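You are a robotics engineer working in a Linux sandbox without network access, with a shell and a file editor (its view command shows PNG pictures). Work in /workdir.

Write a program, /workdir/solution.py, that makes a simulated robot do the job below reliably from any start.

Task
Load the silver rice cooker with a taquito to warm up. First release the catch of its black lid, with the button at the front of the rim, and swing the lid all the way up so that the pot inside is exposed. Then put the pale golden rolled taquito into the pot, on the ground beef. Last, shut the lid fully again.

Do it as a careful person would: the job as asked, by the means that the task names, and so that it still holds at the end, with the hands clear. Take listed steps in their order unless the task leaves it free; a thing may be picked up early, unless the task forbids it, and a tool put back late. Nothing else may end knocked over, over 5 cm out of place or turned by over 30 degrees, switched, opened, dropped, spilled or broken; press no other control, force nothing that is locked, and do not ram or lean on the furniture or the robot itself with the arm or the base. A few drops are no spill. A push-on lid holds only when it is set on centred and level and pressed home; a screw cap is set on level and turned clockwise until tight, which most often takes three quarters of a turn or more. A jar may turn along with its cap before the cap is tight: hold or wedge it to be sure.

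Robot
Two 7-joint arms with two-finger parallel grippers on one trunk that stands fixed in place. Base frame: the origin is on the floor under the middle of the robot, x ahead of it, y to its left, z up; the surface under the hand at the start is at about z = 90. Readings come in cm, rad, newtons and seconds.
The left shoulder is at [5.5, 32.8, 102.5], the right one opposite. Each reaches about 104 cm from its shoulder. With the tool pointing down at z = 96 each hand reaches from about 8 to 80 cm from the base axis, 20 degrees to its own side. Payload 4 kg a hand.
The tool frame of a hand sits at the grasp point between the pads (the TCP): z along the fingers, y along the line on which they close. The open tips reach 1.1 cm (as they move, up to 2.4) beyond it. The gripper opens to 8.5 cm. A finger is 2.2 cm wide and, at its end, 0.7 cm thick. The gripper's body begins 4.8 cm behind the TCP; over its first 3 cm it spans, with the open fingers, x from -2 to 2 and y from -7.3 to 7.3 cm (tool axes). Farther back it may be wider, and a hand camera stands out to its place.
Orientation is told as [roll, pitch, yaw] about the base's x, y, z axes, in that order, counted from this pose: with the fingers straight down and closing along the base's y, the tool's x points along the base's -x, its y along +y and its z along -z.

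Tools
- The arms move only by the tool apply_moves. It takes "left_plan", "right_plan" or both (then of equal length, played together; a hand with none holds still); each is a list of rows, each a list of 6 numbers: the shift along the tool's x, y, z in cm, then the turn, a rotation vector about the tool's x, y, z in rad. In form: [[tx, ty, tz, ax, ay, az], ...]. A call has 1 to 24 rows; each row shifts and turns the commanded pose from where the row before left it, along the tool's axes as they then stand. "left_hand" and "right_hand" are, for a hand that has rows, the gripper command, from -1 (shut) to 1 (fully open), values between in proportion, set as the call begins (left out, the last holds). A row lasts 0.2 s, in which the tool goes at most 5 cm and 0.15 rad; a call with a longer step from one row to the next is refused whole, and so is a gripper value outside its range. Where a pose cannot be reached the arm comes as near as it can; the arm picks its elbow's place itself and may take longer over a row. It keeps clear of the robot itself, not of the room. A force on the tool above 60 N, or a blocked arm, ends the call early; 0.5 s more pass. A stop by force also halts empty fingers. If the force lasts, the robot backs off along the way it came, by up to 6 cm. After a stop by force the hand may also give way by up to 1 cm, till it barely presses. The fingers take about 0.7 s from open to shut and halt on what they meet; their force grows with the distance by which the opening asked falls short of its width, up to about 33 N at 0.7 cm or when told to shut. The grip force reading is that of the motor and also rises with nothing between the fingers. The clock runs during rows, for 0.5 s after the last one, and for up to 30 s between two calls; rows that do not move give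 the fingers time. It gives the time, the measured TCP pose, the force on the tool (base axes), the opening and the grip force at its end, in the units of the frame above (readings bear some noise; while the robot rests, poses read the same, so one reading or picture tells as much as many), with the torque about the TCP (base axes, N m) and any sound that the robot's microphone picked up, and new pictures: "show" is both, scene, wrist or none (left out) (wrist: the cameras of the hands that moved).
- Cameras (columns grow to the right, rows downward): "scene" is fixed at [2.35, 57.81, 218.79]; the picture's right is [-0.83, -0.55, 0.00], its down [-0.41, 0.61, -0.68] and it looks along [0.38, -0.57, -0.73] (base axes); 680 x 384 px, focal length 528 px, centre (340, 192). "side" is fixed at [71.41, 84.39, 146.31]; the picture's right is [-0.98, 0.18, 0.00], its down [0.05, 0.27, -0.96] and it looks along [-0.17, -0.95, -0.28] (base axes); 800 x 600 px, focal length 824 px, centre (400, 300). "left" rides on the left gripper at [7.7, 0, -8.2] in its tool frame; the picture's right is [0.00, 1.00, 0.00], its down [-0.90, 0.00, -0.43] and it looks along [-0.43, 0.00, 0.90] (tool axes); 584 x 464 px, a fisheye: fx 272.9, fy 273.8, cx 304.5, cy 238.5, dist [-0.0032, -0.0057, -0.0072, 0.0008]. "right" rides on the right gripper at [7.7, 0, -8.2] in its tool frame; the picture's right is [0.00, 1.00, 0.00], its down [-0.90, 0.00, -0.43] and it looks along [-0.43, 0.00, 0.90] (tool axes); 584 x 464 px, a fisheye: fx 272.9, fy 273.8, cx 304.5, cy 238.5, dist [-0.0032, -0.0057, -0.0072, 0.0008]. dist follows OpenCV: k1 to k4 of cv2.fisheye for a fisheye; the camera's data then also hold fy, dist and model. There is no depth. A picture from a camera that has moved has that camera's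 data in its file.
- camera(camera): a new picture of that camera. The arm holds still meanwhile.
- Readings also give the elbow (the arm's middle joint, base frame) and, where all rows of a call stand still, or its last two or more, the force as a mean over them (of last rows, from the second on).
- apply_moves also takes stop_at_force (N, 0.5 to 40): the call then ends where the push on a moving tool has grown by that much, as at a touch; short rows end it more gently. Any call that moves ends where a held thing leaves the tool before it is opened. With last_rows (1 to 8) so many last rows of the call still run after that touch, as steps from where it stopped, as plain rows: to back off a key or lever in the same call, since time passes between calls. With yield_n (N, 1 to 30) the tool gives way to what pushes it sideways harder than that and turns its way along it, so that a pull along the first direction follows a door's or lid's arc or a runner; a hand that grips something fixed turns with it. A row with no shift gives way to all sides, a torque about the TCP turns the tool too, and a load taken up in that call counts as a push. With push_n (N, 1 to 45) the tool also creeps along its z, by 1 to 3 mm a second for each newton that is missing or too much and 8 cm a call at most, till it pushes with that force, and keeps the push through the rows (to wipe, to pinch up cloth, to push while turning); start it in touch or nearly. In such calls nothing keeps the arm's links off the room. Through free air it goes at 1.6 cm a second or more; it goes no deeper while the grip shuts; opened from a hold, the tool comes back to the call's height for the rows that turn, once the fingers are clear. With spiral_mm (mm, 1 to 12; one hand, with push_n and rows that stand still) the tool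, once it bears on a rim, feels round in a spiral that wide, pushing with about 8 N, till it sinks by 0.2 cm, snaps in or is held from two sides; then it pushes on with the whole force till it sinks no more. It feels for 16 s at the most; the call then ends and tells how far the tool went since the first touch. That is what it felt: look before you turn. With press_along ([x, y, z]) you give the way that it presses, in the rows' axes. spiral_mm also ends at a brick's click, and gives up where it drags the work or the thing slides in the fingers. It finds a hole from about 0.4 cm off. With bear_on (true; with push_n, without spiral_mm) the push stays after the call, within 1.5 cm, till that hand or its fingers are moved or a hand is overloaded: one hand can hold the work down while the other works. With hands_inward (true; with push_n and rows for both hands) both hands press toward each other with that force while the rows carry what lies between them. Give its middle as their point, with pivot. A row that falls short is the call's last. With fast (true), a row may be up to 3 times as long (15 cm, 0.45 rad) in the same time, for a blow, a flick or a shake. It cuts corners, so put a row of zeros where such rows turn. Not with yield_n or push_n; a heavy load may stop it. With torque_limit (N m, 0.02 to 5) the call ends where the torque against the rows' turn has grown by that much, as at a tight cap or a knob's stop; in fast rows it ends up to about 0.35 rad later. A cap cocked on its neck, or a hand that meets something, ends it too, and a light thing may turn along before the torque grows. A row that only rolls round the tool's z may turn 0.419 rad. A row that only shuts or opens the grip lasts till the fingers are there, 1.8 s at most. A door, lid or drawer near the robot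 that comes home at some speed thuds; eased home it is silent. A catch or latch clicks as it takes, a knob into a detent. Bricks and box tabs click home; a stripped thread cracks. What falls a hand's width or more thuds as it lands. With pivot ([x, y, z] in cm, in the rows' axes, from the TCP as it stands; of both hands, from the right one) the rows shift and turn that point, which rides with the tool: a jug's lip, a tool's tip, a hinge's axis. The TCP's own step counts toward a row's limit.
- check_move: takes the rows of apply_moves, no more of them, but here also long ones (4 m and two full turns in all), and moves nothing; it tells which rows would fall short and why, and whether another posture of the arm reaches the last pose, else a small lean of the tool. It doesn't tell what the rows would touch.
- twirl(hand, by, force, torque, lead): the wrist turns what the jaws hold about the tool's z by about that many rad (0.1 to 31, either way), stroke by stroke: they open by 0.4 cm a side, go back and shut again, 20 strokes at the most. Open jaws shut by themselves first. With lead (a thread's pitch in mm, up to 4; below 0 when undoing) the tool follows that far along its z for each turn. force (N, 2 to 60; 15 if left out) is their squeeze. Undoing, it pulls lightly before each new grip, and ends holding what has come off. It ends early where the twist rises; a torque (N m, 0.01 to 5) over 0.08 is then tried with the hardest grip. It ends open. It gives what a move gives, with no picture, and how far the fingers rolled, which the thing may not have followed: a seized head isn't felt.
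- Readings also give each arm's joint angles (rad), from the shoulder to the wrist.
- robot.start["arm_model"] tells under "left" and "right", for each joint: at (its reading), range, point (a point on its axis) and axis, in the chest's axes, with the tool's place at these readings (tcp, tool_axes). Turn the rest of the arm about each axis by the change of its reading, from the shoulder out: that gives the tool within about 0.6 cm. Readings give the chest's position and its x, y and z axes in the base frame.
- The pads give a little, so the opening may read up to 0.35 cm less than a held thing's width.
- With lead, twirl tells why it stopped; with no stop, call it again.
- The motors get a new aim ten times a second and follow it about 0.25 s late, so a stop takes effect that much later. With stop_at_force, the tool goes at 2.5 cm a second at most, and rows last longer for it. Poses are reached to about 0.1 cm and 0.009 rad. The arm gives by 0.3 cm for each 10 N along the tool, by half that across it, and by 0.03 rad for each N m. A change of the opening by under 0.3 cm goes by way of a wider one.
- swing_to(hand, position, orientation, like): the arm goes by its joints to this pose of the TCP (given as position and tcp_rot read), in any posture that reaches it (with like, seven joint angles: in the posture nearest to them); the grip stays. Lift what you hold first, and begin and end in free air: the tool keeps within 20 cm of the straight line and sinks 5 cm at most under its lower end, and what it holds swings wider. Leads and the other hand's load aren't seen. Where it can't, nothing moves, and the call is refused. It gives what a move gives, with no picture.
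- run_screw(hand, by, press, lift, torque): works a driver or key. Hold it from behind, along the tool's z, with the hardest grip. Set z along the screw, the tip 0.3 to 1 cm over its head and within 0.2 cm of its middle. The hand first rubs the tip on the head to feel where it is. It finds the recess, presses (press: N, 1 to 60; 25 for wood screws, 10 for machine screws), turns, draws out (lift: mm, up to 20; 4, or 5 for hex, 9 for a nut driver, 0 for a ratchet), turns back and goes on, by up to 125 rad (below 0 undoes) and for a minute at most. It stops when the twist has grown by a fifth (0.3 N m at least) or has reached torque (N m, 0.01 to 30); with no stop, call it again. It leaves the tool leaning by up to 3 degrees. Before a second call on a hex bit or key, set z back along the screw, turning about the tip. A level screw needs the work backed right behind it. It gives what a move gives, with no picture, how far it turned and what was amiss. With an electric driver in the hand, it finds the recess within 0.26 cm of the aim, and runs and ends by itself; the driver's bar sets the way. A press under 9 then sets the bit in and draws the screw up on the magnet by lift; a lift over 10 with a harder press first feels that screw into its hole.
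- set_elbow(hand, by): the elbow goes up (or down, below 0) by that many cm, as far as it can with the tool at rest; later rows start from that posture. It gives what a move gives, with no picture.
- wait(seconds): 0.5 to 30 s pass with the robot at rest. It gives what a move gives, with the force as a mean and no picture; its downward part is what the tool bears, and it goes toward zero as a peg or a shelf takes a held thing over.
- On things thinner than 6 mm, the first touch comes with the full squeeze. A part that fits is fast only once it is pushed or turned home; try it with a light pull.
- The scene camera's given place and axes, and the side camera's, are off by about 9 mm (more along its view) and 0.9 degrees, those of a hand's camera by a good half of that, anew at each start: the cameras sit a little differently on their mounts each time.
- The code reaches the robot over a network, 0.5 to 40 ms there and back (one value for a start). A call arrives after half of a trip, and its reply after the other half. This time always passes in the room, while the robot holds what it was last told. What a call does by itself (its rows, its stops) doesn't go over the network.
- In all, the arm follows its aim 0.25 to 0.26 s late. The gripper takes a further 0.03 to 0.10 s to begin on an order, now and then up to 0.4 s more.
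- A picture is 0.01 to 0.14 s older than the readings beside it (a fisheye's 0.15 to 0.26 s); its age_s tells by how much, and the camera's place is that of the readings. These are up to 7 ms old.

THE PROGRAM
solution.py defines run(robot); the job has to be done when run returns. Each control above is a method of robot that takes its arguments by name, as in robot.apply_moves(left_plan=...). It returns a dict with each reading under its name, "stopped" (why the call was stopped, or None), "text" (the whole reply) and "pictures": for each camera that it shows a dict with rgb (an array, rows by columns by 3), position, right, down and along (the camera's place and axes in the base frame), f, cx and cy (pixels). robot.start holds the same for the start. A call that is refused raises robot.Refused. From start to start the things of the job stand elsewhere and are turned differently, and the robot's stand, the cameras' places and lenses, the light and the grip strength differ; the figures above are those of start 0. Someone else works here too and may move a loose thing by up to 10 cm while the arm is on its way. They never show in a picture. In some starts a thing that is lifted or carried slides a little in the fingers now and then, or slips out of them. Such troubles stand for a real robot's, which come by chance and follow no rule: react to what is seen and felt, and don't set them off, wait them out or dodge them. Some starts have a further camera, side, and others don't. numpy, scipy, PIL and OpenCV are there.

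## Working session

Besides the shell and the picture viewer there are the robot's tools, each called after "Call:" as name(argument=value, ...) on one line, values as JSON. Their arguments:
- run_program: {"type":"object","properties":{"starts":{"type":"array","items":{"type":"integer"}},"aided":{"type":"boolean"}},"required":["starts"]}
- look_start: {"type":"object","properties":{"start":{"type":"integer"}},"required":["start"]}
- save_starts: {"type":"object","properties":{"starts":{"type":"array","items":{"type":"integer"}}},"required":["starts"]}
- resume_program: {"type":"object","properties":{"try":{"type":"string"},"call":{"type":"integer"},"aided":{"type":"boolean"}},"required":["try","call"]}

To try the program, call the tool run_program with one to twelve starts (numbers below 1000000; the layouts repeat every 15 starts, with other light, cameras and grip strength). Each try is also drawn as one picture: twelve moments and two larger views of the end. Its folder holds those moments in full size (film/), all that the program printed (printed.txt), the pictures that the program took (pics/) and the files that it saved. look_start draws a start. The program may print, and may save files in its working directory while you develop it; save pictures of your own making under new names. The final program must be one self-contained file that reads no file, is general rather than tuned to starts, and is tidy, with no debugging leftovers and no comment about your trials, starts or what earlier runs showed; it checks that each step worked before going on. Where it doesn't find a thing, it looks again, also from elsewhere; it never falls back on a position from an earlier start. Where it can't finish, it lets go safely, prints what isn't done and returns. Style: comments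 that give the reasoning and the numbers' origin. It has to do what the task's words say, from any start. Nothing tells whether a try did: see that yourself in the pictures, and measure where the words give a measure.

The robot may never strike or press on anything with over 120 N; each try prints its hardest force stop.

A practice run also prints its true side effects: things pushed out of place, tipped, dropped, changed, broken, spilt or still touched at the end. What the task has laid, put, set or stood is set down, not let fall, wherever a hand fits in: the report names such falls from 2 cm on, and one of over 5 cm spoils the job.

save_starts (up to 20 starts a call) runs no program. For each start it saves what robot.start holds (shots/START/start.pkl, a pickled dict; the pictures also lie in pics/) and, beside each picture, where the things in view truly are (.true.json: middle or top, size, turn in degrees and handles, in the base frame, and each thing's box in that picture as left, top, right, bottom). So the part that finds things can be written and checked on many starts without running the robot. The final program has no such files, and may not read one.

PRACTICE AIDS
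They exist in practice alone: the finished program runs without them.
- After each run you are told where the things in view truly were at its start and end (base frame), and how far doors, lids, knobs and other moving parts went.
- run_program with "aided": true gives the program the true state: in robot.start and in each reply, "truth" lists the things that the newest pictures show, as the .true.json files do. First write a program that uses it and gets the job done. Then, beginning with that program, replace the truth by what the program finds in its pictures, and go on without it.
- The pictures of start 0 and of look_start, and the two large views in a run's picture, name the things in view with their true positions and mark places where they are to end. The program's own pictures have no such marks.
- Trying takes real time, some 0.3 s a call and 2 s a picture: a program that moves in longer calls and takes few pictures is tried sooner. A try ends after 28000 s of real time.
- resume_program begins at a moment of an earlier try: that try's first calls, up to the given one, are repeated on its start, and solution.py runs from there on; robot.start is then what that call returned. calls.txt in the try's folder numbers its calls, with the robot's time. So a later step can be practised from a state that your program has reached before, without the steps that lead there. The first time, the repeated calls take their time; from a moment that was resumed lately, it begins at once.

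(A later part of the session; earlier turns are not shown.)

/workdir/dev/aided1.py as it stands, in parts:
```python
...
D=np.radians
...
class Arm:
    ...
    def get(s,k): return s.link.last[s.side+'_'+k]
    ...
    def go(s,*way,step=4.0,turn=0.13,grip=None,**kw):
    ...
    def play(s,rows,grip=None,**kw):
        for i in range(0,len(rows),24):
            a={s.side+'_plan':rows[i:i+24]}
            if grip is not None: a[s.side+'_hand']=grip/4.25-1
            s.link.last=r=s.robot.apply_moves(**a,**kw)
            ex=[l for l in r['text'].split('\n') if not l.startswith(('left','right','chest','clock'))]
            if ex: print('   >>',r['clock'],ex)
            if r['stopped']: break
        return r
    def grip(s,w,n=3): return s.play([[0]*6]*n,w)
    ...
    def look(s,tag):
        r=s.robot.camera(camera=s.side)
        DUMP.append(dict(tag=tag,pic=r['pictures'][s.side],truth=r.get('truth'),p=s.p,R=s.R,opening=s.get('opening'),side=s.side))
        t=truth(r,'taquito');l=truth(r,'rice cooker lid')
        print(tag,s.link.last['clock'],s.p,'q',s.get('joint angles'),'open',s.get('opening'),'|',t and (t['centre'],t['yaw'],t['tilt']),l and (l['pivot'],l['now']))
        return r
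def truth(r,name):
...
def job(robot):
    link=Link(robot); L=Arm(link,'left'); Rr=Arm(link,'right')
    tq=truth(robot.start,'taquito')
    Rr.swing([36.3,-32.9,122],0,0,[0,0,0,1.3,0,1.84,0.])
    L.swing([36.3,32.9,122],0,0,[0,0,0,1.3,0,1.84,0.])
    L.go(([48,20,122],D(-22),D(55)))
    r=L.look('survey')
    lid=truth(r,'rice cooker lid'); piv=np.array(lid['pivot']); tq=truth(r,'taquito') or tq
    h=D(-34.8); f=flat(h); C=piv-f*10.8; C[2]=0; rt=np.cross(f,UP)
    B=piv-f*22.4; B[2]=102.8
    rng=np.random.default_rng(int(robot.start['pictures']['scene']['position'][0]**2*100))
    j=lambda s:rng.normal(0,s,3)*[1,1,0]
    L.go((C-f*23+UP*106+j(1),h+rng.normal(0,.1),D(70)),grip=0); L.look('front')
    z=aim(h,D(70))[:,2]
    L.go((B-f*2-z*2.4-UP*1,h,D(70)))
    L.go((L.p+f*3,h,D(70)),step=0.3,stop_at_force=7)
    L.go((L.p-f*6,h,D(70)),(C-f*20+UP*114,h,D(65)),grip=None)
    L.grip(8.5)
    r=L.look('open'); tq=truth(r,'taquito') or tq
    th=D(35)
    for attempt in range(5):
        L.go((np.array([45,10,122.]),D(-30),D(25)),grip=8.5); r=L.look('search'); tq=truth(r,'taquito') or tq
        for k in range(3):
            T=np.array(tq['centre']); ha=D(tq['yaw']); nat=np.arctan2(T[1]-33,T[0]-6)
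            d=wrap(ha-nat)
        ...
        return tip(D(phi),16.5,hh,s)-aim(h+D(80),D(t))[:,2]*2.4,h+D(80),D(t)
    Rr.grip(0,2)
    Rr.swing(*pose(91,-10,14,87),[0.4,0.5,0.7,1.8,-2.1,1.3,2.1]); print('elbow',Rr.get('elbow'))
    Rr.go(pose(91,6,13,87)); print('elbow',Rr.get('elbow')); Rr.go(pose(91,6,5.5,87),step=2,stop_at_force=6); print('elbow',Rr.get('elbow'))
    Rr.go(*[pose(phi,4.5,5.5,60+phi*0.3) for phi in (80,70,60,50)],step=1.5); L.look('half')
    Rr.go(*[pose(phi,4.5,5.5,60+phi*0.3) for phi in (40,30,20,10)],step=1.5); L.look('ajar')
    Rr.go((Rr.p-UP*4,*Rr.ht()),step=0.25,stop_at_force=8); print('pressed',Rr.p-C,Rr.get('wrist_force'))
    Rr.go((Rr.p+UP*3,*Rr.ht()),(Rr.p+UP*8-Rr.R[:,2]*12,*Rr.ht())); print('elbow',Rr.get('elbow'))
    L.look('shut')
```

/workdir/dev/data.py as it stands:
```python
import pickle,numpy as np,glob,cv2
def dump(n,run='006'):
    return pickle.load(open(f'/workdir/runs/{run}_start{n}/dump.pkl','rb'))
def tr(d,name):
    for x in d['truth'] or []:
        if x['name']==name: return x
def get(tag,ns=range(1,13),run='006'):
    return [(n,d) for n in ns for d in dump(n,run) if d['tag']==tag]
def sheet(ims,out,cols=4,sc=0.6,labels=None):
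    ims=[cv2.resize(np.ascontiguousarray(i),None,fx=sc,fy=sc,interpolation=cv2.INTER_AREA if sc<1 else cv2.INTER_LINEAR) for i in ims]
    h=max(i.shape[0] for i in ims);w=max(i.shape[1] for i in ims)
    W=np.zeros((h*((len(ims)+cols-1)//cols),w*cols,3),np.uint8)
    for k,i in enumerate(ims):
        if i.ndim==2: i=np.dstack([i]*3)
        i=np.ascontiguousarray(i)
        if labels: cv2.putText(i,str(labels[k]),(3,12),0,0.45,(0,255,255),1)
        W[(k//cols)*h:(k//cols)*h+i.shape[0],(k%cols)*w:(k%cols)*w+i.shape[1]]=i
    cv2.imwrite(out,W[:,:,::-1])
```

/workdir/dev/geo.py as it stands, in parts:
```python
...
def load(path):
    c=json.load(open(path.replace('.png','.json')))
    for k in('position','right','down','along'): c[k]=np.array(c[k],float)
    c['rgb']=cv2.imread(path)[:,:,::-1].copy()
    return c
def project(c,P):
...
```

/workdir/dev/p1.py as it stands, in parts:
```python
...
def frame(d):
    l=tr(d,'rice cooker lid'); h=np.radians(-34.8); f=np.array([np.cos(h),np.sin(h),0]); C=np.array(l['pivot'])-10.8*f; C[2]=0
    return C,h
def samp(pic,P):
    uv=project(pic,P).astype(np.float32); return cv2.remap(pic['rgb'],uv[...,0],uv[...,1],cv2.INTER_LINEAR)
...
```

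View /workdir/m0.png

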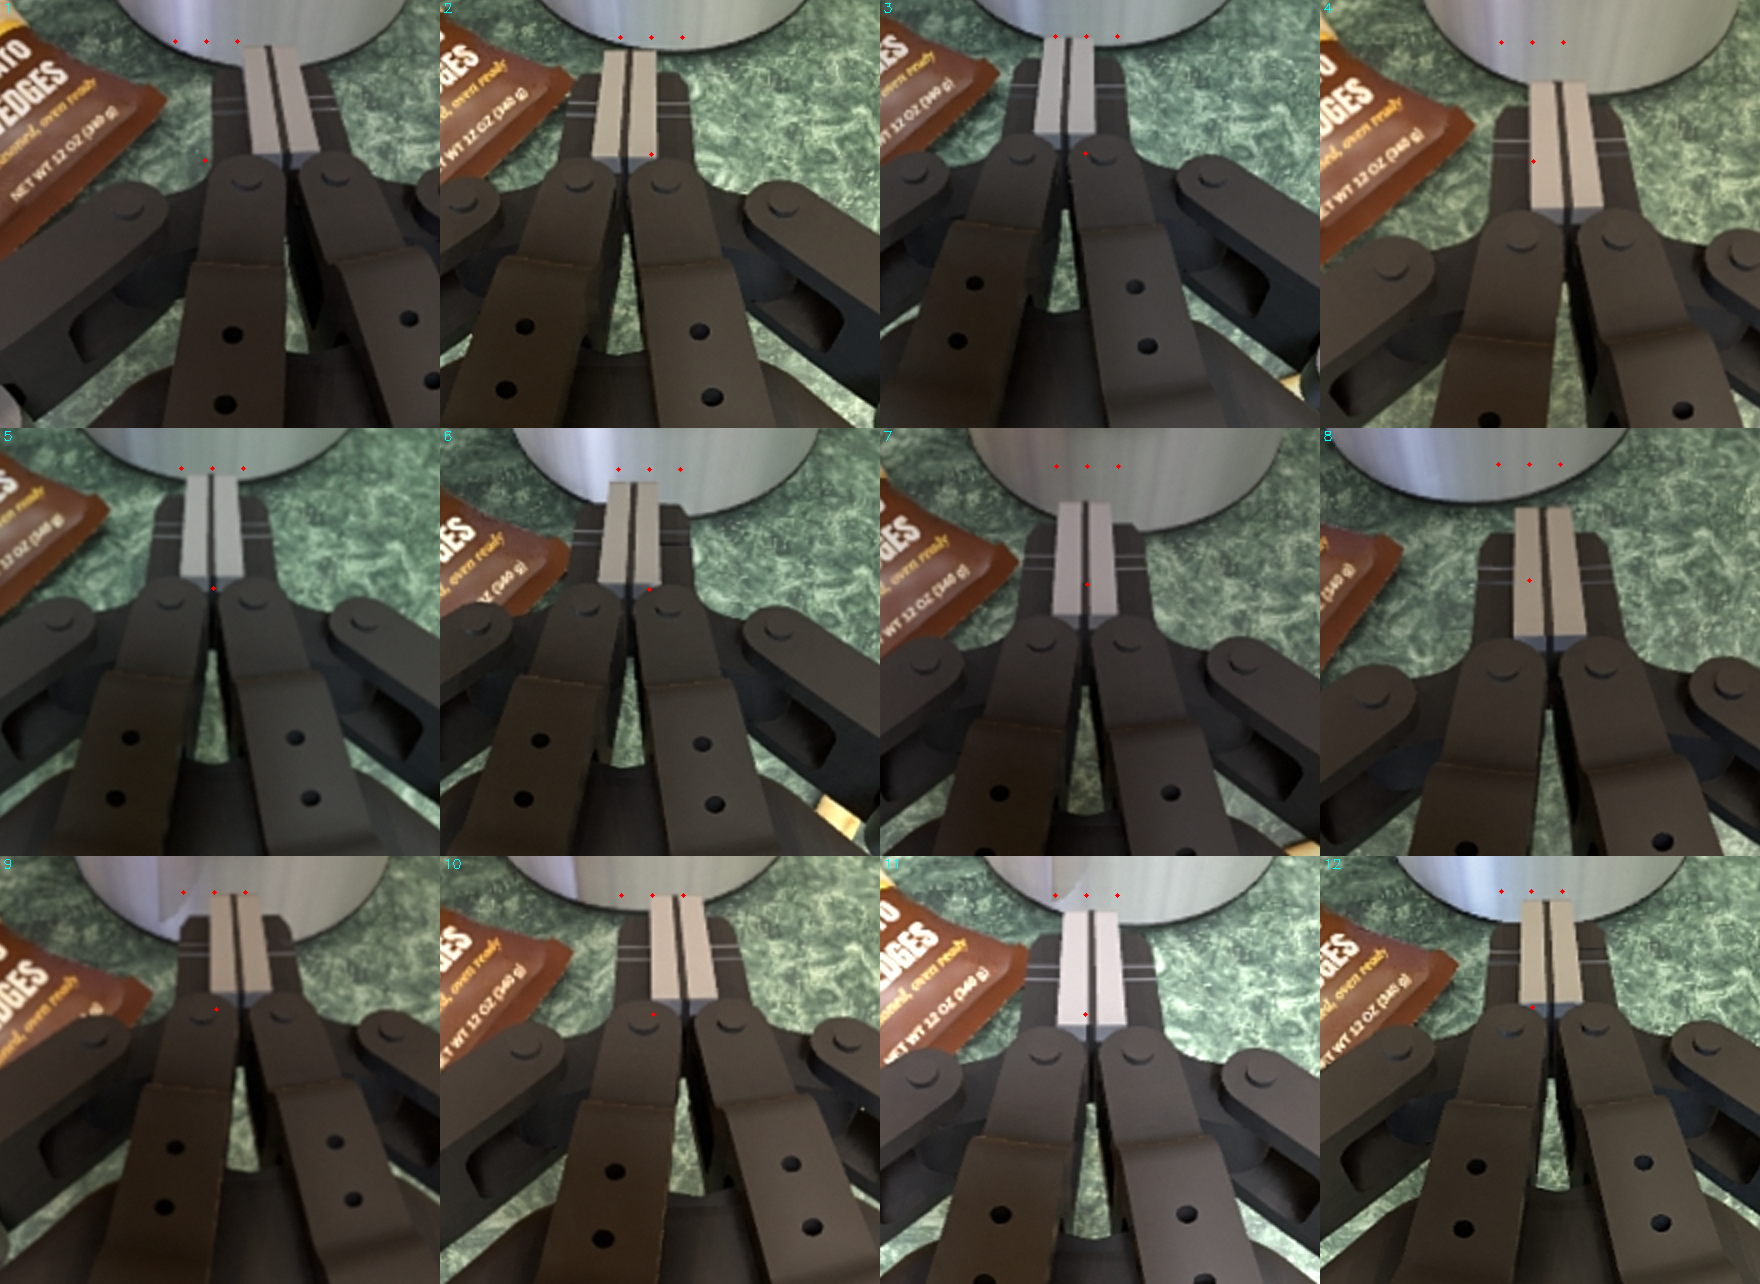

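```bash
cd /workdir/dev; head -20 ../runs/006_start1/calls.txt | cut -c1-200; python -c "import cv2,scipy,numpy;print(cv2.__version__,scipy.__version__,numpy.__version__)"
cat > cal.py <<'E'
from data import *; from geo import *
from scipy.optimize import least_squares
from scipy.spatial.transform import Rotation as Rot
from itertools import combinations
import time
np.set_printoptions(precision=2,suppress=True,linewidth=150)
def fix(c,m):
    A=np.column_stack([c['right'],c['down'],c['along']]); B=A@Rot.from_rotvec(m[3:6]).as_matrix()
    return dict(c,position=c['position']+A@m[:3],right=B[:,0],down=B[:,1],along=B[:,2])
S=0.125
X,Y=np.meshgrid(np.arange(26,70,S),np.arange(-25,35,S),indexing='ij'); G=np.stack([X,Y,np.full_like(X,90)],-1)
def ortho(c):
    uv=project(c,G).astype(np.float32); return cv2.remap(c['rgb'],uv[...,0],uv[...,1],cv2.INTER_CUBIC)
def calib(pics,free=False,verbose=False):
    sift=cv2.SIFT_create(contrastThreshold=0.015); F=[]
    for c in pics:
        o=ortho(c); g=o[...,1]; kp,de=sift.detectAndCompute(g,None)
        xy=np.array([k.pt for k in kp]); P=np.column_stack([26+xy[:,1]*S,-25+xy[:,0]*S,np.full(len(xy),90.)])
        F.append((P,de,project(c,P)))
    M=[]
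    for i,j in combinations(range(len(pics)),2):
        near=(np.linalg.norm(F[i][0][:,None]-F[j][0][None],axis=2)<4).astype(np.uint8)
        mm=cv2.BFMatcher().knnMatch(F[i][1],F[j][1],2,mask=near)
        g=np.array([(a[0].queryIdx,a[0].trainIdx) for a in mm if len(a)==2 and a[0].distance<0.6*a[1].distance]).reshape(-1,2)
        if len(g): M.append((i,j,F[i][2][g[:,0]],F[j][2][g[:,1]]))
    def res(m):
        z=90+(m[6] if free else 0); cs=[fix(c,m) for c in pics]
        r=[((onz(cs[i],a,z)-onz(cs[j],b,z))[:,:2]/0.1).ravel() for i,j,a,b in M]
        return np.concatenate(r+[m[:3]/0.5,m[3:6]/0.01,m[6:]])
    s=least_squares(res,np.zeros(7),loss='soft_l1',x_scale=[1,1,1,.02,.02,.02,1]); s=least_squares(res,s.x,loss='cauchy',x_scale=[1,1,1,.02,.02,.02,1])
    if verbose: print([len(a) for i,j,a,b in M],'med',np.median(abs(s.fun)).round(2),end=' ')
    return s.x
if __name__=='__main__':
    out={}
    for n in range(1,13):
        d={x['tag']:x for x in dump(n)}; t=time.time()
        m=calib([d[k]['pic'] for k in('survey','search','over','low','lifted','before','watch')],verbose=True)
        m2=calib([d[k]['pic'] for k in('survey','search','over','low','lifted','before','watch')],free=True)
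        c=fix(d['front']['pic'],m)
        print('\n',n,m[:3],np.degrees(m[3:6]),'|',m2[:3],m2[6].round(2),project(c,d['front']['p']+d['front']['R']@[1.1,0,2.4])*2+.5-[400,500],round(time.time()-t,1)); out[n]=m
    pickle.dump(out,open('mounts.pkl','wb'))
E
python cal.py
```

```text
1 8.4 s swing_to
2 16.1 s swing_to
3 18.2 s apply_moves
4 18.2 s camera
5 20.4 s apply_moves
6 20.4 s camera
7 21.7 s apply_moves
8 24.0 s apply_moves
9 25.5 s apply_moves
10 27.5 s apply_moves
11 27.5 s camera
12 29.4 s apply_moves
13 29.4 s camera
14 31.3 s apply_moves
15 31.3 s camera
16 32.6 s apply_moves
17 32.6 s camera
18 35.3 s apply_moves
19 36.0 s apply_moves
20 37.7 s apply_moves
4.12.0 1.16.1 2.3.5
[1313, 993, 497, 859, 760, 711, 1340, 724, 1148, 1209, 901, 1512, 2124, 890, 544, 1532, 615, 346, 829, 458, 832] med 1.34 
 1 [-1.4   0.58  0.  ] [ 0.82 -0.37  0.91] | [-1.64  0.57 -0.22] 0.26 [272.05  22.12] 18.0
[1796, 1126, 662, 930, 991, 943, 1604, 829, 1252, 1619, 1297, 1444, 2029, 1152, 640, 1537, 639, 443, 984, 552, 1159] med 1.12 
 2 [ 0.07 -0.34 -0.31] [ 0.04 -0.45  1.21] | [ 0.11 -0.31 -0.39] 0.12 [213.82  50.54] 23.0
[1214, 953, 618, 835, 922, 724, 1365, 821, 1146, 1363, 1005, 1448, 1973, 1477, 978, 1465, 931, 735, 1248, 857, 1031] med 4.62 
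 3 [ 0.57  0.33 -1.59] [0.41 0.42 0.5 ] | [ 0.45  0.05 -0.45] -1.62 [180.64  20.69] 28.5
[1708, 1223, 673, 956, 841, 946, 1583, 871, 1310, 1279, 1097, 2003, 2668, 1049, 696, 2096, 634, 455, 923, 580, 983] med 0.94 
 4 [-3.04 -0.21  0.79] [0.36 0.41 0.19] | [-3.   -0.33  0.61] 0.24 [348.95  56.68] 21.4
[1151, 837, 535, 723, 703, 720, 1312, 772, 1118, 1098, 780, 1987, 2628, 855, 446, 2183, 600, 329, 790, 401, 857] med 1.01 
 5 [-0.21 -0.62 -0.48] [-0.32 -0.16  0.75] | [-0.17 -0.63 -0.51] 0.04 [223.19  61.16] 15.2
[1708, 1059, 658, 878, 997, 943, 1597, 971, 1345, 1551, 1331, 1565, 2117, 1624, 999, 1607, 1006, 685, 1409, 844, 1153] med 2.44 
 6 [-0.71  1.18 -0.44] [ 1.31  0.11 -0.36] | [-0.46  0.41 -1.09] 0.46 [238.41   0.7 ] 21.0
[1745, 234, 210, 220, 1008, 1054, 413, 321, 344, 1432, 1130, 948, 1081, 121, 154, 1010, 71, 118, 87, 135, 1055] med 0.83 
 7 [ 0.1  -0.65 -0.31] [-0.03  0.08 -0.18] | [ 0.11 -0.65 -0.34] 0.05 [202.04  63.97] 12.5
[1957, 1062, 514, 824, 867, 970, 1349, 653, 1022, 1362, 1174, 1371, 2076, 785, 584, 1469, 595, 419, 707, 480, 1046] med 1.52 
 8 [-0.95 -0.49  0.8 ] [-0.24  0.78  0.59] | [-0.66  0.1  -0.12] 0.77 [247.11  59.24] 19.3
[940, 684, 366, 534, 640, 500, 1010, 587, 839, 1065, 700, 1248, 1659, 737, 402, 1368, 518, 261, 674, 365, 705] med 0.67 
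 9 [-0.59 -0.32 -0.91] [-0.32 -0.1   0.38] | [-0.66 -0.29 -1.06] 0.17 [239.3   41.53] 9.8
[1535, 459, 244, 369, 690, 681, 776, 386, 659, 1224, 1048, 916, 1447, 416, 244, 1003, 225, 194, 387, 228, 879] med 1.29 
 10 [-1.07 -0.05 -0.27] [-0.38  0.38  0.39] | [-1.12  0.16 -0.52] 0.3 [255.62  35.72] 13.6
[1722, 798, 484, 623, 903, 940, 1036, 614, 835, 1366, 1114, 1188, 1593, 715, 384, 1285, 507, 292, 626, 340, 1121] med 1.51 
 11 [-0.83 -0.06  0.14] [-0.28  0.07  0.44] | [-1.01 -0.32 -0.04] 0.34 [242.88  39.52] 17.0
[1474, 900, 473, 768, 947, 687, 1427, 811, 1188, 1606, 1101, 1235, 1762, 1261, 612, 1288, 837, 463, 1056, 541, 1031] med 0.91 
 12 [-0.4  -0.06 -0.5 ] [-0.1  -0.28  0.43] | [-0.58  0.05 -0.95] 0.57 [231.54  34.19] 18.1
```

```bash
cd /workdir; python - <<'E'
s=open('dev/aided1.py').read()
s=s.replace("""        r=s.robot.camera(camera=s.side)
""","""        s.link.last=s.robot.wait(seconds=0.5)
        r=s.robot.camera(camera=s.side)
""")
s=s.replace("""        print(tag,s.link.last['clock'],s.p,'q',s.get('joint angles'),'open',s.get('opening'),'|',t and (t['centre'],t['yaw'],t['tilt']),l and (l['pivot'],l['now']))
""","")
s=s.replace("if ex: print('   >>',r['clock'],ex)","if r['stopped'] and 'stop_at_force' not in kw: print('   >>',r['clock'],ex)")
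s=s.replace("""    L.go(([48,20,122],D(-22),D(55)))
""","""    L.go(([42,18,112],D(20),D(20)),grip=8.5); L.look('c1')
    L.go(([40,22,122],D(-80),D(40))); L.look('c2')
    L.go(([42,10,112],D(-80),D(20))); L.look('c3')
    L.go(([40,10,124],D(-30),D(25))); L.look('c4')
    L.go(([48,20,122],D(-22),D(55)))
""")
s=s.replace("""    L.go((C-f*23+UP*106+j(1),h+rng.normal(0,.1),D(70)),grip=0); L.look('front')
""","""    L.go((C-f*23+UP*106+j(1),h+rng.normal(0,.1),D(70))); L.look('front'); L.grip(0,4); L.look('front0')
""")
s=s.replace("(C-f*20+UP*114,h,D(65)),grip=None)","(C-f*24+UP*113,h,D(80)),grip=None)")
s=s.replace("    L.look('shut')","    L.look('shut')\n    L.go((C-f*24+UP*113,h,D(80)),grip=8.5); L.look('shut2')\n    L.go((C-f*23+UP*106,h,D(70))); L.look('shut3')")
import re
s=re.sub(r"; print\('(elbow|touch|gripped|down|pressed)'[^;\n]*","",s)
open('dev/aided2.py','w').write(s); open('solution.py','w').write(s)
E
sed -n 58,125p solution.py | grep -n print; python -c "import ast;ast.parse(open('/workdir/solution.py').read())"
```

```text
(no output)
```

Call:
run_program(starts=[13,14,16,18,19,23], aided=true)

```text
start 13: the program ran to its end; ended at 114 s after 80 calls; force stops 0; side effects: none; picture: runs/007_start13/film.png
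truly, at the start (base frame, cm): rice cooker lid middle [82.6, 6.7, 108.1], turned to 1.2 degrees (shut 0.0, open 91.0); taquito middle [39.5, -12.6, 90.9], turned -168.0 degrees; black air fryer plug middle [59.0, -53.8, 106.2], turned -180.0 degrees; cooking spoon middle [70.5, -26.5, 91.5], turned 68.0 degrees; small bowl middle [62.0, 54.5, 92.0], turned -90.0 degrees; packet drawer middle [49.6, -33.9, 74.2], slid to 0.0 (shut 0.0, open 34.0); lid release button middle [73.5, 13.0, 102.8], slid to -0.0 (shut 0.0, open 0.4); potato wedge bag middle [75.8, 32.1, 92.0]
truly, at the end (base frame, cm): rice cooker lid middle [82.6, 6.7, 108.1], turned to 1.2 degrees (shut 0.0, open 91.0); taquito middle [83.0, 6.7, 103.3], turned 146.0 degrees; lid release button middle [73.5, 13.0, 102.8], slid to -0.0 (shut 0.0, open 0.4); potato wedge bag middle [75.8, 32.1, 92.0]; rice cooker middle [83.0, 6.4, 98.2], turned -124.0 degrees; orange air fryer heat dial middle [92.4, 30.8, 116.7], turned to 0.0 degrees (shut 0.0, open 240.0); orange air fryer timer dial middle [95.3, 18.4, 116.7], turned to 0.0 degrees (shut 0.0, open 240.0); orange air fryer basket middle [102.5, 26.6, 100.2], turned -77.0 degrees; small bowl middle [62.0, 54.5, 92.0], turned -90.0 degrees; black air fryer heat dial middle [96.1, -31.8, 114.9], turned to 0.0 degrees (shut 0.0, open 240.0); cooking spoon middle [70.5, -26.5, 91.5], turned 68.0 degrees; measuring jug middle [82.2, 59.2, 97.3], turned 110.0 degrees
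truly, parts that move: rice cooker lid turns from 0 (shut) to 91 (open) degrees: 1.2 at the start, -0 to 91 on the way, 1.2 at the end; packet drawer slides from 0 (shut) to 340 (open) mm: 0 at the start, 0 to 0 on the way, 0 at the end; lid release button slides from 0 (shut) to 4 (open) mm: -0 at the start, -0 to 3.1 on the way, -0 at the end; cook button slides from 0 (shut) to 2 (open) mm: -0 at the start, -0 to -0 on the way, -0 at the end; warm button slides from 0 (shut) to 2 (open) mm: -0 at the start, -0 to -0 on the way, -0 at the end; orange air fryer heat dial turns from 0 (shut) to 240 (open) degrees: 0 at the start, 0 to 0 on the way, 0 at the end; orange air fryer timer dial turns from 0 (shut) to 240 (open) degrees: 0 at the start, 0 to 0 on the way, 0 at the end; black air fryer heat dial turns from 0 (shut) to 240 (open) degrees: 0 at the start, 0 to 0 on the way, 0 at the end
SHORT [ 63.84  19.16 111.  ] [ 64.56630594  19.31940502 111.        ] clock: 66.7
left_position: [63.84, 19.16, 111.0]
left_tcp_rot: [0.003, 0.618, 2.538]
left_wrist_force: [0.2, 0.3, 0.2]
left_torque: [0.04, -0.01, 0.07]
left_opening: 1.99
left_grip_force: 30.9
left_joint angles: [0.923, 0.796, 1.737, 1.503, -1.391, 1.567, 1.271]
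left_elbow: [25.45, 9.64, 131.39]
right_position: [36.31, -32.92, 122.01]
right_tcp_rot: [-0.002, -0.002, 3.14]
right_wrist_force: [0.6, -0.3, 0.8]
right_torque: [0.01, 0.01, 0.0]
right_opening: 8.51
right_grip_force: 0.0
right_joint angles: [0.14, -0.002, 0.141, 1.302, 0.0, 1.845, 0.0]
right_elbow: [6.04, -33.77, 144.46]
left joints allow a turn about the tool's z of: [1.745, -4.189]
chest position: [0.02, -0.0, 102.49]
chest axes: [[1.0, 0.0, 0.0], [0.0, 1.0, 0.0001], [0.0, -0.0001, 1.0]]
SHORT [ 82.63   7.11 107.4 ] [ 82.05678409   7.16320603 107.        ] clock: 70.4
left_position: [82.63, 7.11, 107.4]
left_tcp_rot: [-0.002, 0.612, 2.531]
left_wrist_force: [0.1, -0.5, -0.9]
left_torque: [0.03, -0.03, 0.01]
left_opening: 1.99
left_grip_force: 30.8
left_joint angles: [0.539, 1.075, 1.497, 0.585, -1.607, 1.456, 0.653]
left_elbow: [38.63, 14.88, 121.97]
right_position: [36.32, -32.91, 122.0]
right_tcp_rot: [0.0, -0.004, 3.14]
right_wrist_force: [0.4, 0.2, 0.3]
right_torque: [0.03, 0.01, -0.02]
right_opening: 8.51
right_grip_force: 0.1
right_joint angles: [0.14, -0.002, 0.141, 1.3, 0.0, 1.845, 0.0]
right_elbow: [6.04, -33.77, 144.46]
left joints allow a turn about the tool's z of: [2.443, -3.665]
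chest position: [0.02, 0.01, 102.49]
chest axes: [[1.0, 0.0, 0.0], [0.0, 1.0, 0.0], [0.0, 0.0, 1.0]]

start 14: the program ran to its end; ended at 116 s after 80 calls; force stops 0; side effects: none; picture: runs/007_start14/film.png
truly, at the start (base frame, cm): rice cooker lid middle [77.6, 1.7, 108.1], turned to 1.2 degrees (shut 0.0, open 91.0); taquito middle [42.6, -11.7, 90.9], turned 44.0 degrees; black air fryer plug middle [54.0, -58.8, 106.2], turned -180.0 degrees; small bowl middle [57.0, 49.5, 92.0], turned -90.0 degrees; cooking spoon middle [65.5, -31.5, 91.5], turned 68.0 degrees; packet drawer middle [44.6, -38.9, 74.2], slid to 0.0 (shut 0.0, open 34.0); potato wedge bag middle [70.8, 27.1, 92.0]; utensil drawer middle [44.6, 45.6, 74.2], slid to 0.0 (shut 0.0, open 34.0); lid release button middle [68.5, 8.0, 102.8], slid to -0.0 (shut 0.0, open 0.4); taco shell middle [60.2, 62.3, 93.2], turned 4.0 degrees
truly, at the end (base frame, cm): rice cooker lid middle [77.6, 1.7, 108.1], turned to 1.2 degrees (shut 0.0, open 91.0); taquito middle [77.9, 1.7, 103.3], turned 147.0 degrees; lid release button middle [68.5, 8.0, 102.8], slid to -0.0 (shut 0.0, open 0.4); potato wedge bag middle [70.8, 27.1, 92.0]; rice cooker middle [78.0, 1.4, 98.2], turned -124.0 degrees; orange air fryer heat dial middle [87.4, 25.8, 116.7], turned to 0.0 degrees (shut 0.0, open 240.0); orange air fryer timer dial middle [90.3, 13.4, 116.7], turned to 0.0 degrees (shut 0.0, open 240.0); orange air fryer basket middle [97.5, 21.6, 100.2], turned -77.0 degrees; linen drawer middle [44.6, 3.4, 74.2], slid to 0.0 (shut 0.0, open 34.0); small bowl middle [57.0, 49.5, 92.0], turned -90.0 degrees; black air fryer heat dial middle [91.1, -36.8, 114.9], turned to 0.0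 degrees (shut 0.0, open 240.0); cooking spoon middle [65.5, -31.5, 91.5], turned 68.0 degrees; measuring jug middle [77.2, 54.2, 97.3], turned 110.0 degrees
truly, parts that move: rice cooker lid turns from 0 (shut) to 91 (open) degrees: 1.2 at the start, -0 to 91 on the way, 1.2 at the end; packet drawer slides from 0 (shut) to 340 (open) mm: 0 at the start, 0 to 0 on the way, 0 at the end; utensil drawer slides from 0 (shut) to 340 (open) mm: 0 at the start, 0 to 0 on the way, 0 at the end; lid release button slides from 0 (shut) to 4 (open) mm: -0 at the start, -0 to 3 on the way, -0 at the end; linen drawer slides from 0 (shut) to 340 (open) mm: 0 at the start, 0 to 0 on the way, 0 at the end; cook button slides from 0 (shut) to 2 (open) mm: -0 at the start, -0 to -0 on the way, -0 at the end; orange air fryer heat dial turns from 0 (shut) to 240 (open) degrees: 0 at the start, 0 to 0 on the way, 0 at the end; orange air fryer timer dial turns from 0 (shut) to 240 (open) degrees: 0 at the start, 0 to 0 on the way, 0 at the end

start 16: the program ran to its end; ended at 112 s after 80 calls; force stops 0; side effects: none; picture: runs/007_start16/film.png
truly, at the start (base frame, cm): rice cooker lid middle [72.6, 6.7, 108.1], turned to 1.2 degrees (shut 0.0, open 91.0); taquito middle [30.9, -1.4, 90.9], turned -47.0 degrees; black air fryer plug middle [49.0, -53.8, 106.2], turned -180.0 degrees; cooking spoon middle [60.5, -26.5, 91.5], turned 68.0 degrees; small bowl middle [52.0, 54.5, 92.0], turned -90.0 degrees; lid release button middle [63.5, 13.0, 102.8], slid to -0.0 (shut 0.0, open 0.4); potato wedge bag middle [65.8, 32.1, 92.0]; black air fryer heat dial middle [86.1, -31.8, 114.9], turned to 0.0 degrees (shut 0.0, open 240.0); black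 air fryer timer dial middle [86.1, -41.8, 114.9], turned to 0.0 degrees (shut 0.0, open 240.0); cook button middle [66.0, -2.1, 96.3], slid to -0.0 (shut 0.0, open 0.2); warm button middle [69.3, -3.7, 96.3], slid to -0.0 (shut 0.0, open 0.2); black air fryer cord middle [78.6, -53.2, 91.7]; taco shell middle [55.2, 67.3, 93.2], turned 4.0 degrees
truly, at the end (base frame, cm): rice cooker lid middle [72.6, 6.7, 108.1], turned to 1.2 degrees (shut 0.0, open 91.0); taquito middle [73.0, 6.7, 103.2], turned -33.0 degrees; lid release button middle [63.5, 13.0, 102.8], slid to -0.0 (shut 0.0, open 0.4); potato wedge bag middle [65.8, 32.1, 92.0]; rice cooker middle [73.0, 6.4, 98.2], turned -124.0 degrees; orange air fryer heat dial middle [82.4, 30.8, 116.7], turned to 0.0 degrees (shut 0.0, open 240.0); orange air fryer timer dial middle [85.3, 18.4, 116.7], turned to 0.0 degrees (shut 0.0, open 240.0); orange air fryer basket middle [92.5, 26.6, 100.2], turned -77.0 degrees; small bowl middle [52.0, 54.5, 92.0], turned -90.0 degrees; black air fryer heat dial middle [86.1, -31.8, 114.9], turned to 0.0 degrees (shut 0.0, open 240.0); cooking spoon middle [60.5, -26.5, 91.5], turned 68.0 degrees; measuring jug middle [72.2, 59.2, 97.3], turned 110.0 degrees
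truly, parts that move: rice cooker lid turns from 0 (shut) to 91 (open) degrees: 1.2 at the start, -0 to 91 on the way, 1.2 at the end; lid release button slides from 0 (shut) to 4 (open) mm: -0 at the start, -0 to 3.1 on the way, -0 at the end; black air fryer heat dial turns from 0 (shut) to 240 (open) degrees: 0 at the start, 0 to 0 on the way, 0 at the end; black air fryer timer dial turns from 0 (shut) to 240 (open) degrees: 0 at the start, 0 to 0 on the way, 0 at the end; cook button slides from 0 (shut) to 2 (open) mm: -0 at the start, -0 to -0 on the way, -0 at the end; warm button slides from 0 (shut) to 2 (open) mm: -0 at the start, -0 to -0 on the way, -0 at the end; orange air fryer heat dial turns from 0 (shut) to 240 (open) degrees: 0 at the start, 0 to 0 on the way, 0 at the end; orange air fryer timer dial turns from 0 (shut) to 240 (open) degrees: 0 at the start, 0 to 0 on the way, 0 at the end

start 18: the program ran to its end; ended at 116 s after 80 calls; force stops 0; side effects: none; picture: runs/007_start18/film.png
truly, at the start (base frame, cm): rice cooker lid middle [72.6, 6.7, 108.1], turned to 1.2 degrees (shut 0.0, open 91.0); taquito middle [43.0, 17.0, 90.9], turned 68.0 degrees; black air fryer plug middle [49.0, -53.8, 106.2], turned -180.0 degrees; cooking spoon middle [60.5, -26.5, 91.5], turned 68.0 degrees; small bowl middle [52.0, 54.5, 92.0], turned -90.0 degrees; lid release button middle [63.5, 13.0, 102.8], slid to -0.0 (shut 0.0, open 0.4); potato wedge bag middle [65.8, 32.1, 92.0]; taco shell middle [55.2, 67.3, 93.2], turned 4.0 degrees
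truly, at the end (base frame, cm): rice cooker lid middle [72.6, 6.7, 108.1], turned to 1.2 degrees (shut 0.0, open 91.0); taquito middle [72.8, 6.9, 103.1], turned 148.0 degrees; lid release button middle [63.5, 13.0, 102.8], slid to -0.0 (shut 0.0, open 0.4); potato wedge bag middle [65.8, 32.1, 92.0]; rice cooker middle [73.0, 6.4, 98.2], turned -124.0 degrees; orange air fryer heat dial middle [82.4, 30.8, 116.7], turned to 0.0 degrees (shut 0.0, open 240.0); orange air fryer timer dial middle [85.3, 18.4, 116.7], turned to 0.0 degrees (shut 0.0, open 240.0); orange air fryer basket middle [92.5, 26.6, 100.2], turned -77.0 degrees; small bowl middle [52.0, 54.5, 92.0], turned -90.0 degrees; black air fryer heat dial middle [86.1, -31.8, 114.9], turned to 0.0 degrees (shut 0.0, open 240.0); cooking spoon middle [60.5, -26.5, 91.5], turned 68.0 degrees; measuring jug middle [72.2, 59.2, 97.3], turned 110.0 degrees
truly, parts that move: rice cooker lid turns from 0 (shut) to 91 (open) degrees: 1.2 at the start, -0 to 91 on the way, 1.2 at the end; lid release button slides from 0 (shut) to 4 (open) mm: -0 at the start, -0 to 3.1 on the way, -0 at the end; orange air fryer heat dial turns from 0 (shut) to 240 (open) degrees: 0 at the start, 0 to 0 on the way, 0 at the end; orange air fryer timer dial turns from 0 (shut) to 240 (open) degrees: 0 at the start, 0 to 0 on the way, 0 at the end; cook button slides from 0 (shut) to 2 (open) mm: -0 at the start, -0 to -0 on the way, -0 at the end; black air fryer heat dial turns from 0 (shut) to 240 (open) degrees: 0 at the start, 0 to 0 on the way, 0 at the end; black air fryer timer dial turns from 0 (shut) to 240 (open) degrees: 0 at the start, 0 to 0 on the way, 0 at the end

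start 19: the program ran to its end; ended at 113 s after 80 calls; force stops 0; side effects: none; picture: runs/007_start19/film.png
truly, at the start (base frame, cm): rice cooker lid middle [77.6, 1.7, 108.1], turned to 1.2 degrees (shut 0.0, open 91.0); taquito middle [35.5, 2.9, 90.9], turned 152.0 degrees; inner pot middle [77.5, 1.8, 99.8], turned -124.0 degrees; black air fryer plug middle [54.0, -58.8, 106.2], turned -180.0 degrees; small bowl middle [57.0, 49.5, 92.0], turned -90.0 degrees; cooking spoon middle [65.5, -31.5, 91.5], turned 68.0 degrees; packet drawer middle [44.6, -38.9, 74.2], slid to 0.0 (shut 0.0, open 34.0); potato wedge bag middle [70.8, 27.1, 92.0]; lid release button middle [68.5, 8.0, 102.8], slid to -0.0 (shut 0.0, open 0.4); taco shell middle [60.2, 62.3, 93.2], turned 4.0 degrees
truly, at the end (base frame, cm): rice cooker lid middle [77.6, 1.7, 108.1], turned to 1.2 degrees (shut 0.0, open 91.0); taquito middle [77.8, 1.9, 103.2], turned 148.0 degrees; inner pot middle [77.5, 1.8, 99.8], turned -124.0 degrees; lid release button middle [68.5, 8.0, 102.8], slid to -0.0 (shut 0.0, open 0.4); potato wedge bag middle [70.8, 27.1, 92.0]; rice cooker middle [78.0, 1.4, 98.2], turned -124.0 degrees; cook button middle [71.0, -7.1, 96.3], slid to -0.0 (shut 0.0, open 0.2); orange air fryer heat dial middle [87.4, 25.8, 116.7], turned to 0.0 degrees (shut 0.0, open 240.0); orange air fryer timer dial middle [90.3, 13.4, 116.7], turned to 0.0 degrees (shut 0.0, open 240.0); orange air fryer basket middle [97.5, 21.6, 100.2], turned -77.0 degrees; small bowl middle [57.0, 49.5, 92.0], turned -90.0 degrees; black air fryer heat dial middle [91.1, -36.8, 114.9], turned to 0.0 degrees (shut 0.0, open 240.0); cooking spoon middle [65.5,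 -31.5, 91.5], turned 68.0 degrees; measuring jug middle [77.2, 54.2, 97.3], turned 110.0 degrees
truly, parts that move: rice cooker lid turns from 0 (shut) to 91 (open) degrees: 1.2 at the start, -0 to 91 on the way, 1.2 at the end; packet drawer slides from 0 (shut) to 340 (open) mm: 0 at the start, 0 to 0 on the way, 0 at the end; lid release button slides from 0 (shut) to 4 (open) mm: -0 at the start, -0 to 2.7 on the way, -0 at the end; cook button slides from 0 (shut) to 2 (open) mm: -0 at the start, -0 to -0 on the way, -0 at the end; orange air fryer heat dial turns from 0 (shut) to 240 (open) degrees: 0 at the start, 0 to 0 on the way, 0 at the end; orange air fryer timer dial turns from 0 (shut) to 240 (open) degrees: 0 at the start, 0 to 0 on the way, 0 at the end; warm button slides from 0 (shut) to 2 (open) mm: -0 at the start, -0 to -0 on the way, -0 at the end; black air fryer heat dial turns from 0 (shut) to 240 (open) degrees: 0 at the start, 0 to 0 on the way, 0 at the end

start 23: the program ran to its end; ended at 116 s after 80 calls; force stops 0; side effects: none; picture: runs/007_start23/film.png
truly, at the start (base frame, cm): rice cooker lid middle [82.6, 6.7, 108.1], turned to 1.2 degrees (shut 0.0, open 91.0); taquito middle [41.7, -8.8, 90.9], turned -6.0 degrees; inner pot middle [82.5, 6.8, 99.8], turned -124.0 degrees; black air fryer plug middle [59.0, -53.8, 106.2], turned -180.0 degrees; cooking spoon middle [70.5, -26.5, 91.5], turned 68.0 degrees; small bowl middle [62.0, 54.5, 92.0], turned -90.0 degrees; packet drawer middle [49.6, -33.9, 74.2], slid to 0.0 (shut 0.0, open 34.0); lid release button middle [73.5, 13.0, 102.8], slid to -0.0 (shut 0.0, open 0.4); potato wedge bag middle [75.8, 32.1, 92.0]
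truly, at the end (base frame, cm): rice cooker lid middle [82.6, 6.7, 108.1], turned to 1.2 degrees (shut 0.0, open 91.0); taquito middle [82.8, 6.8, 103.1], turned -33.0 degrees; inner pot middle [82.5, 6.8, 99.8], turned -124.0 degrees; lid release button middle [73.5, 13.0, 102.8], slid to -0.0 (shut 0.0, open 0.4); potato wedge bag middle [75.8, 32.1, 92.0]; rice cooker middle [83.0, 6.4, 98.2], turned -124.0 degrees; orange air fryer heat dial middle [92.4, 30.8, 116.7], turned to 0.0 degrees (shut 0.0, open 240.0); orange air fryer timer dial middle [95.3, 18.4, 116.7], turned to 0.0 degrees (shut 0.0, open 240.0); orange air fryer basket middle [102.5, 26.6, 100.2], turned -77.0 degrees; linen drawer middle [49.6, 8.4, 74.2], slid to 0.0 (shut 0.0, open 34.0); small bowl middle [62.0, 54.5, 92.0], turned -90.0 degrees; black air fryer heat dial middle [96.1, -31.8, 114.9], turned to 0.0 degrees (shut 0.0, open 240.0); cooking spoon middle [70.5, -26.5, 91.5], turned 68.0 degrees; measuring jug middle [82.2, 59.2, 97.3], turned 110.0 degrees
truly, parts that move: rice cooker lid turns from 0 (shut) to 91 (open) degrees: 1.2 at the start, -0 to 91 on the way, 1.2 at the end; packet drawer slides from 0 (shut) to 340 (open) mm: 0 at the start, 0 to 0 on the way, 0 at the end; lid release button slides from 0 (shut) to 4 (open) mm: -0 at the start, -0 to 2.9 on the way, -0 at the end; linen drawer slides from 0 (shut) to 340 (open) mm: 0 at the start, 0 to 0 on the way, 0 at the end; cook button slides from 0 (shut) to 2 (open) mm: -0 at the start, -0 to -0 on the way, -0 at the end; warm button slides from 0 (shut) to 2 (open) mm: -0 at the start, -0 to -0 on the way, -0 at the end; orange air fryer heat dial turns from 0 (shut) to 240 (open) degrees: 0 at the start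, 0 to 0 on the way, 0 at the end; orange air fryer timer dial turns from 0 (shut) to 240 (open) degrees: 0 at the start, 0 to 0 on the way, 0 at the end
```

```bash
cd /workdir/dev; cat > cal2.py <<'E'
from cal import *
NS=[13,14,16,18,19,23]
def calib2(pics,free=False,verbose=False):
    sift=cv2.SIFT_create(1500,contrastThreshold=0.01); F=[]
    for c in pics:
        H,W=c['rgb'].shape[:2]
        kp,de=sift.detectAndCompute(c['rgb'][...,1],None)
        uv=np.array([k.pt for k in kp]); F.append((onz(c,uv,90),de,uv))
    M=[]
    for i,j in combinations(range(len(pics)),2):
        near=(np.linalg.norm(F[i][0][:,None]-F[j][0][None],axis=2)<6).astype(np.uint8)
        mm=cv2.BFMatcher().knnMatch(F[i][1],F[j][1],2,mask=near)
        g=np.array([(a[0].queryIdx,a[0].trainIdx) for a in mm if len(a)==2 and a[0].distance<0.6*a[1].distance]).reshape(-1,2)
        if len(g): M.append((i,j,F[i][2][g[:,0]],F[j][2][g[:,1]]))
    def res(m):
        z=90+(m[6] if free else 0); cs=[fix(c,m) for c in pics]
        r=[((onz(cs[i],a,z)-onz(cs[j],b,z))[:,:2]/0.1).ravel() for i,j,a,b in M]
        return np.concatenate(r+[m[:3]/0.5,m[3:6]/0.01,m[6:]])
    s=least_squares(res,np.zeros(7),loss='soft_l1',x_scale=[1,1,1,.02,.02,.02,1]); s=least_squares(res,s.x,loss='cauchy',x_scale=[1,1,1,.02,.02,.02,1])
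    if verbose: print([len(a) for i,j,a,b in M],'med',np.median(abs(s.fun)).round(2),end=' ')
    return s.x
if __name__=='__main__':
    out={};ims=[]
    for n in NS:
        d={x['tag']:x for x in dump(n,'007')}; t=time.time()
        P=[d[k]['pic'] for k in('c1','c2','c3','c4','survey')]
        m=calib(P,verbose=True); t1=time.time()-t; t=time.time()
        m2=calib2(P,verbose=True); t2=time.time()-t
        m3=calib(P,free=True)
        print('\n',n,m[:3],np.degrees(m[3:6]),'|',m2[:3],np.degrees(m2[3:6]),'|',m3[:3],m3[6].round(2),round(t1,1),round(t2,1)); out[n]=m
        x=d['front0']; c=fix(x['pic'],m); im=cv2.resize(c['rgb'],None,fx=2,fy=2,interpolation=cv2.INTER_CUBIC)
        for P in ([1.1,0,2.4],[1.1,0,-1.4],[1.1,0.7,2.4],[1.1,-0.7,2.4]):
            u=project(c,x['p']+x['R']@np.array(P))*2+.5; cv2.circle(im,tuple(int(round(v)) for v in u),2,(255,0,0),-1)
        u=project(c,tr(x,'lid release button')['handles'][0])*2+.5; cv2.circle(im,tuple(int(round(v)) for v in u),2,(255,0,0),-1)
        ims.append(im[330:750,400:840])
    sheet(ims,'/workdir/m0.png',3,1.0,NS)
    pickle.dump(out,open('mounts.pkl','wb'))
E
python cal2.py
```

```text
[1360, 1829, 1704, 1353, 1360, 2116, 1715, 1745, 1267, 1774] med 0.26 [336, 315, 339, 268, 336, 460, 458, 371, 227, 407] med 0.29 
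 13 [-0.18  0.08  0.54] [ 0.44  0.3  -0.14] | [-0.19  0.07  0.54] [ 0.49  0.26 -0.13] | [-0.19  0.09  0.53] 0.02 7.5 1.4
[1328, 1743, 1676, 1236, 1404, 2166, 1689, 1913, 1182, 1754] med 0.27 [328, 244, 328, 245, 315, 428, 422, 360, 176, 332] med 0.33 
 14 [ 0.36 -0.31 -0.11] [ 0.01 -0.22 -0.21] | [ 0.36 -0.31 -0.1 ] [ 0.06 -0.27 -0.2 ] | [ 0.35 -0.27 -0.14] 0.1 7.1 1.2
[1094, 1274, 1235, 920, 1049, 1635, 1272, 1482, 842, 1267] med 0.35 [267, 186, 256, 187, 303, 382, 383, 366, 179, 313] med 0.44 
 16 [-0.16 -0.08 -0.35] [-0.18  0.33  0.29] | [-0.15 -0.1  -0.34] [-0.16  0.27  0.31] | [-0.16 -0.06 -0.37] 0.05 5.5 1.4
[1229, 1315, 1445, 1038, 1317, 2067, 1310, 1656, 940, 1464] med 0.27 [334, 261, 276, 238, 309, 420, 360, 361, 168, 300] med 0.31 
 18 [ 0.22  0.35 -0.1 ] [-0.38 -0.1   0.06] | [ 0.21  0.36 -0.09] [-0.33 -0.15  0.06] | [ 0.22  0.38 -0.12] 0.05 8.2 1.7
[1184, 1605, 1557, 1210, 1273, 2023, 1612, 1871, 1166, 1660] med 0.28 [281, 246, 312, 224, 277, 408, 422, 344, 172, 379] med 0.33 
 19 [0.62 0.35 0.87] [ 0.57 -0.45  0.17] | [0.62 0.33 0.88] [ 0.61 -0.49  0.17] | [0.61 0.36 0.86] 0.05 8.3 1.5
[1198, 1618, 1537, 1278, 1169, 1797, 1579, 1665, 1135, 1615] med 0.29 [317, 271, 313, 254, 316, 440, 430, 408, 219, 395] med 0.33 
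 23 [ 0.21 -0.2   0.42] [ 0.47 -0.04 -0.01] | [ 0.19 -0.2   0.43] [ 0.53 -0.07  0.01] | [ 0.19 -0.15  0.38] 0.14 7.6 1.8
```

View /workdir/m0.png

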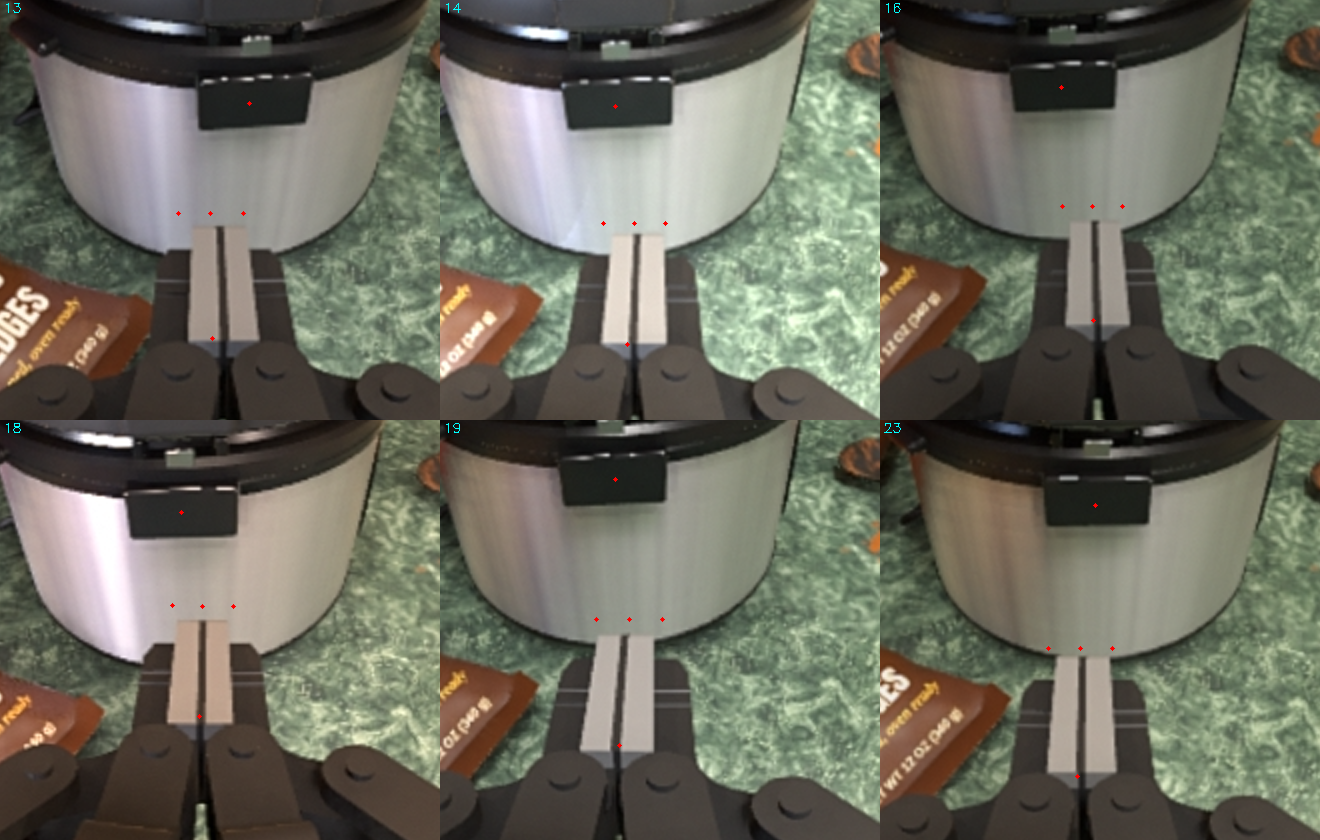

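```bash
cd /workdir/dev; cat > p3.py <<'E'
from cal import *; from p1 import frame,samp
MO=pickle.load(open('mounts.pkl','rb')); NS=list(MO)
def pics(tag,ns=NS): return [(n,d,fix(d['pic'],MO[n])) for n,d in get(tag,ns,'007')]
if __name__=='__main__':
    ims=[]
    for tag in('survey','front','open','watch'):
      for n,d,c in pics(tag,[13,18,23]):
        C,h=frame(d); a=np.radians(np.arange(-80,80,0.32)); z=np.arange(110,88,-0.075)
        A,Z=np.meshgrid(a+h+np.pi,z); P=np.stack([C[0]+10.6*np.cos(A),C[1]+10.6*np.sin(A),Z],-1)
        im=samp(c,P)
        for zz in range(88,110,2): 
            y=int((110-zz)/0.075); cv2.line(im,(0,y),(12,y),(0,255,255)); cv2.putText(im,str(zz),(14,y+4),0,0.35,(0,255,255))
            cv2.line(im,(245,y),(255,y),(0,255,255))
        ims.append(im)
    sheet(ims,'/workdir/m0.png',3,1.0)
    ims=[]
    for tag in('open','watch','survey'):
      for n,d,c in pics(tag,[13,18]):
        C,h=frame(d); f=np.array([np.cos(h),np.sin(h),0]); rt=np.cross(f,[0,0,1])
        u,v=np.meshgrid(np.arange(-13,13,0.08),np.arange(25,-1,-0.08))
        ph=np.radians(91 if tag!='survey' else 1.2); e=-f*np.cos(ph)+np.array([0,0,np.sin(ph)])
        if tag=='survey': continue
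        P=C+10.8*f+[0,0,105.7]+u[...,None]*rt+v[...,None]*e
        im=samp(c,P)
        for zz in range(0,25,2): 
            y=int((25-zz)/0.08); cv2.putText(im,str(zz),(14,y+4),0,0.35,(0,255,255)); cv2.line(im,(157,y),(167,y),(0,255,255))
        ims.append(im)
    for n,d,c in pics('open',[13,18])+pics('placed',[13,18]):
        C,h=frame(d); f=np.array([np.cos(h),np.sin(h),0]); rt=np.cross(f,[0,0,1])
        u,v=np.meshgrid(np.arange(-13,13,0.08),np.arange(13,-13,-0.08))
        im=samp(c,C+[0,0,105.9]+u[...,None]*rt+v[...,None]*f)
        for r in (8.7,9.4,11.2): cv2.circle(im,(162,162),int(r/0.08),(0,255,255))
        ims.append(im)
    sheet(ims,'/workdir/m1.png',4,1.0)
E
python p3.py
```

```text
(no output)
```

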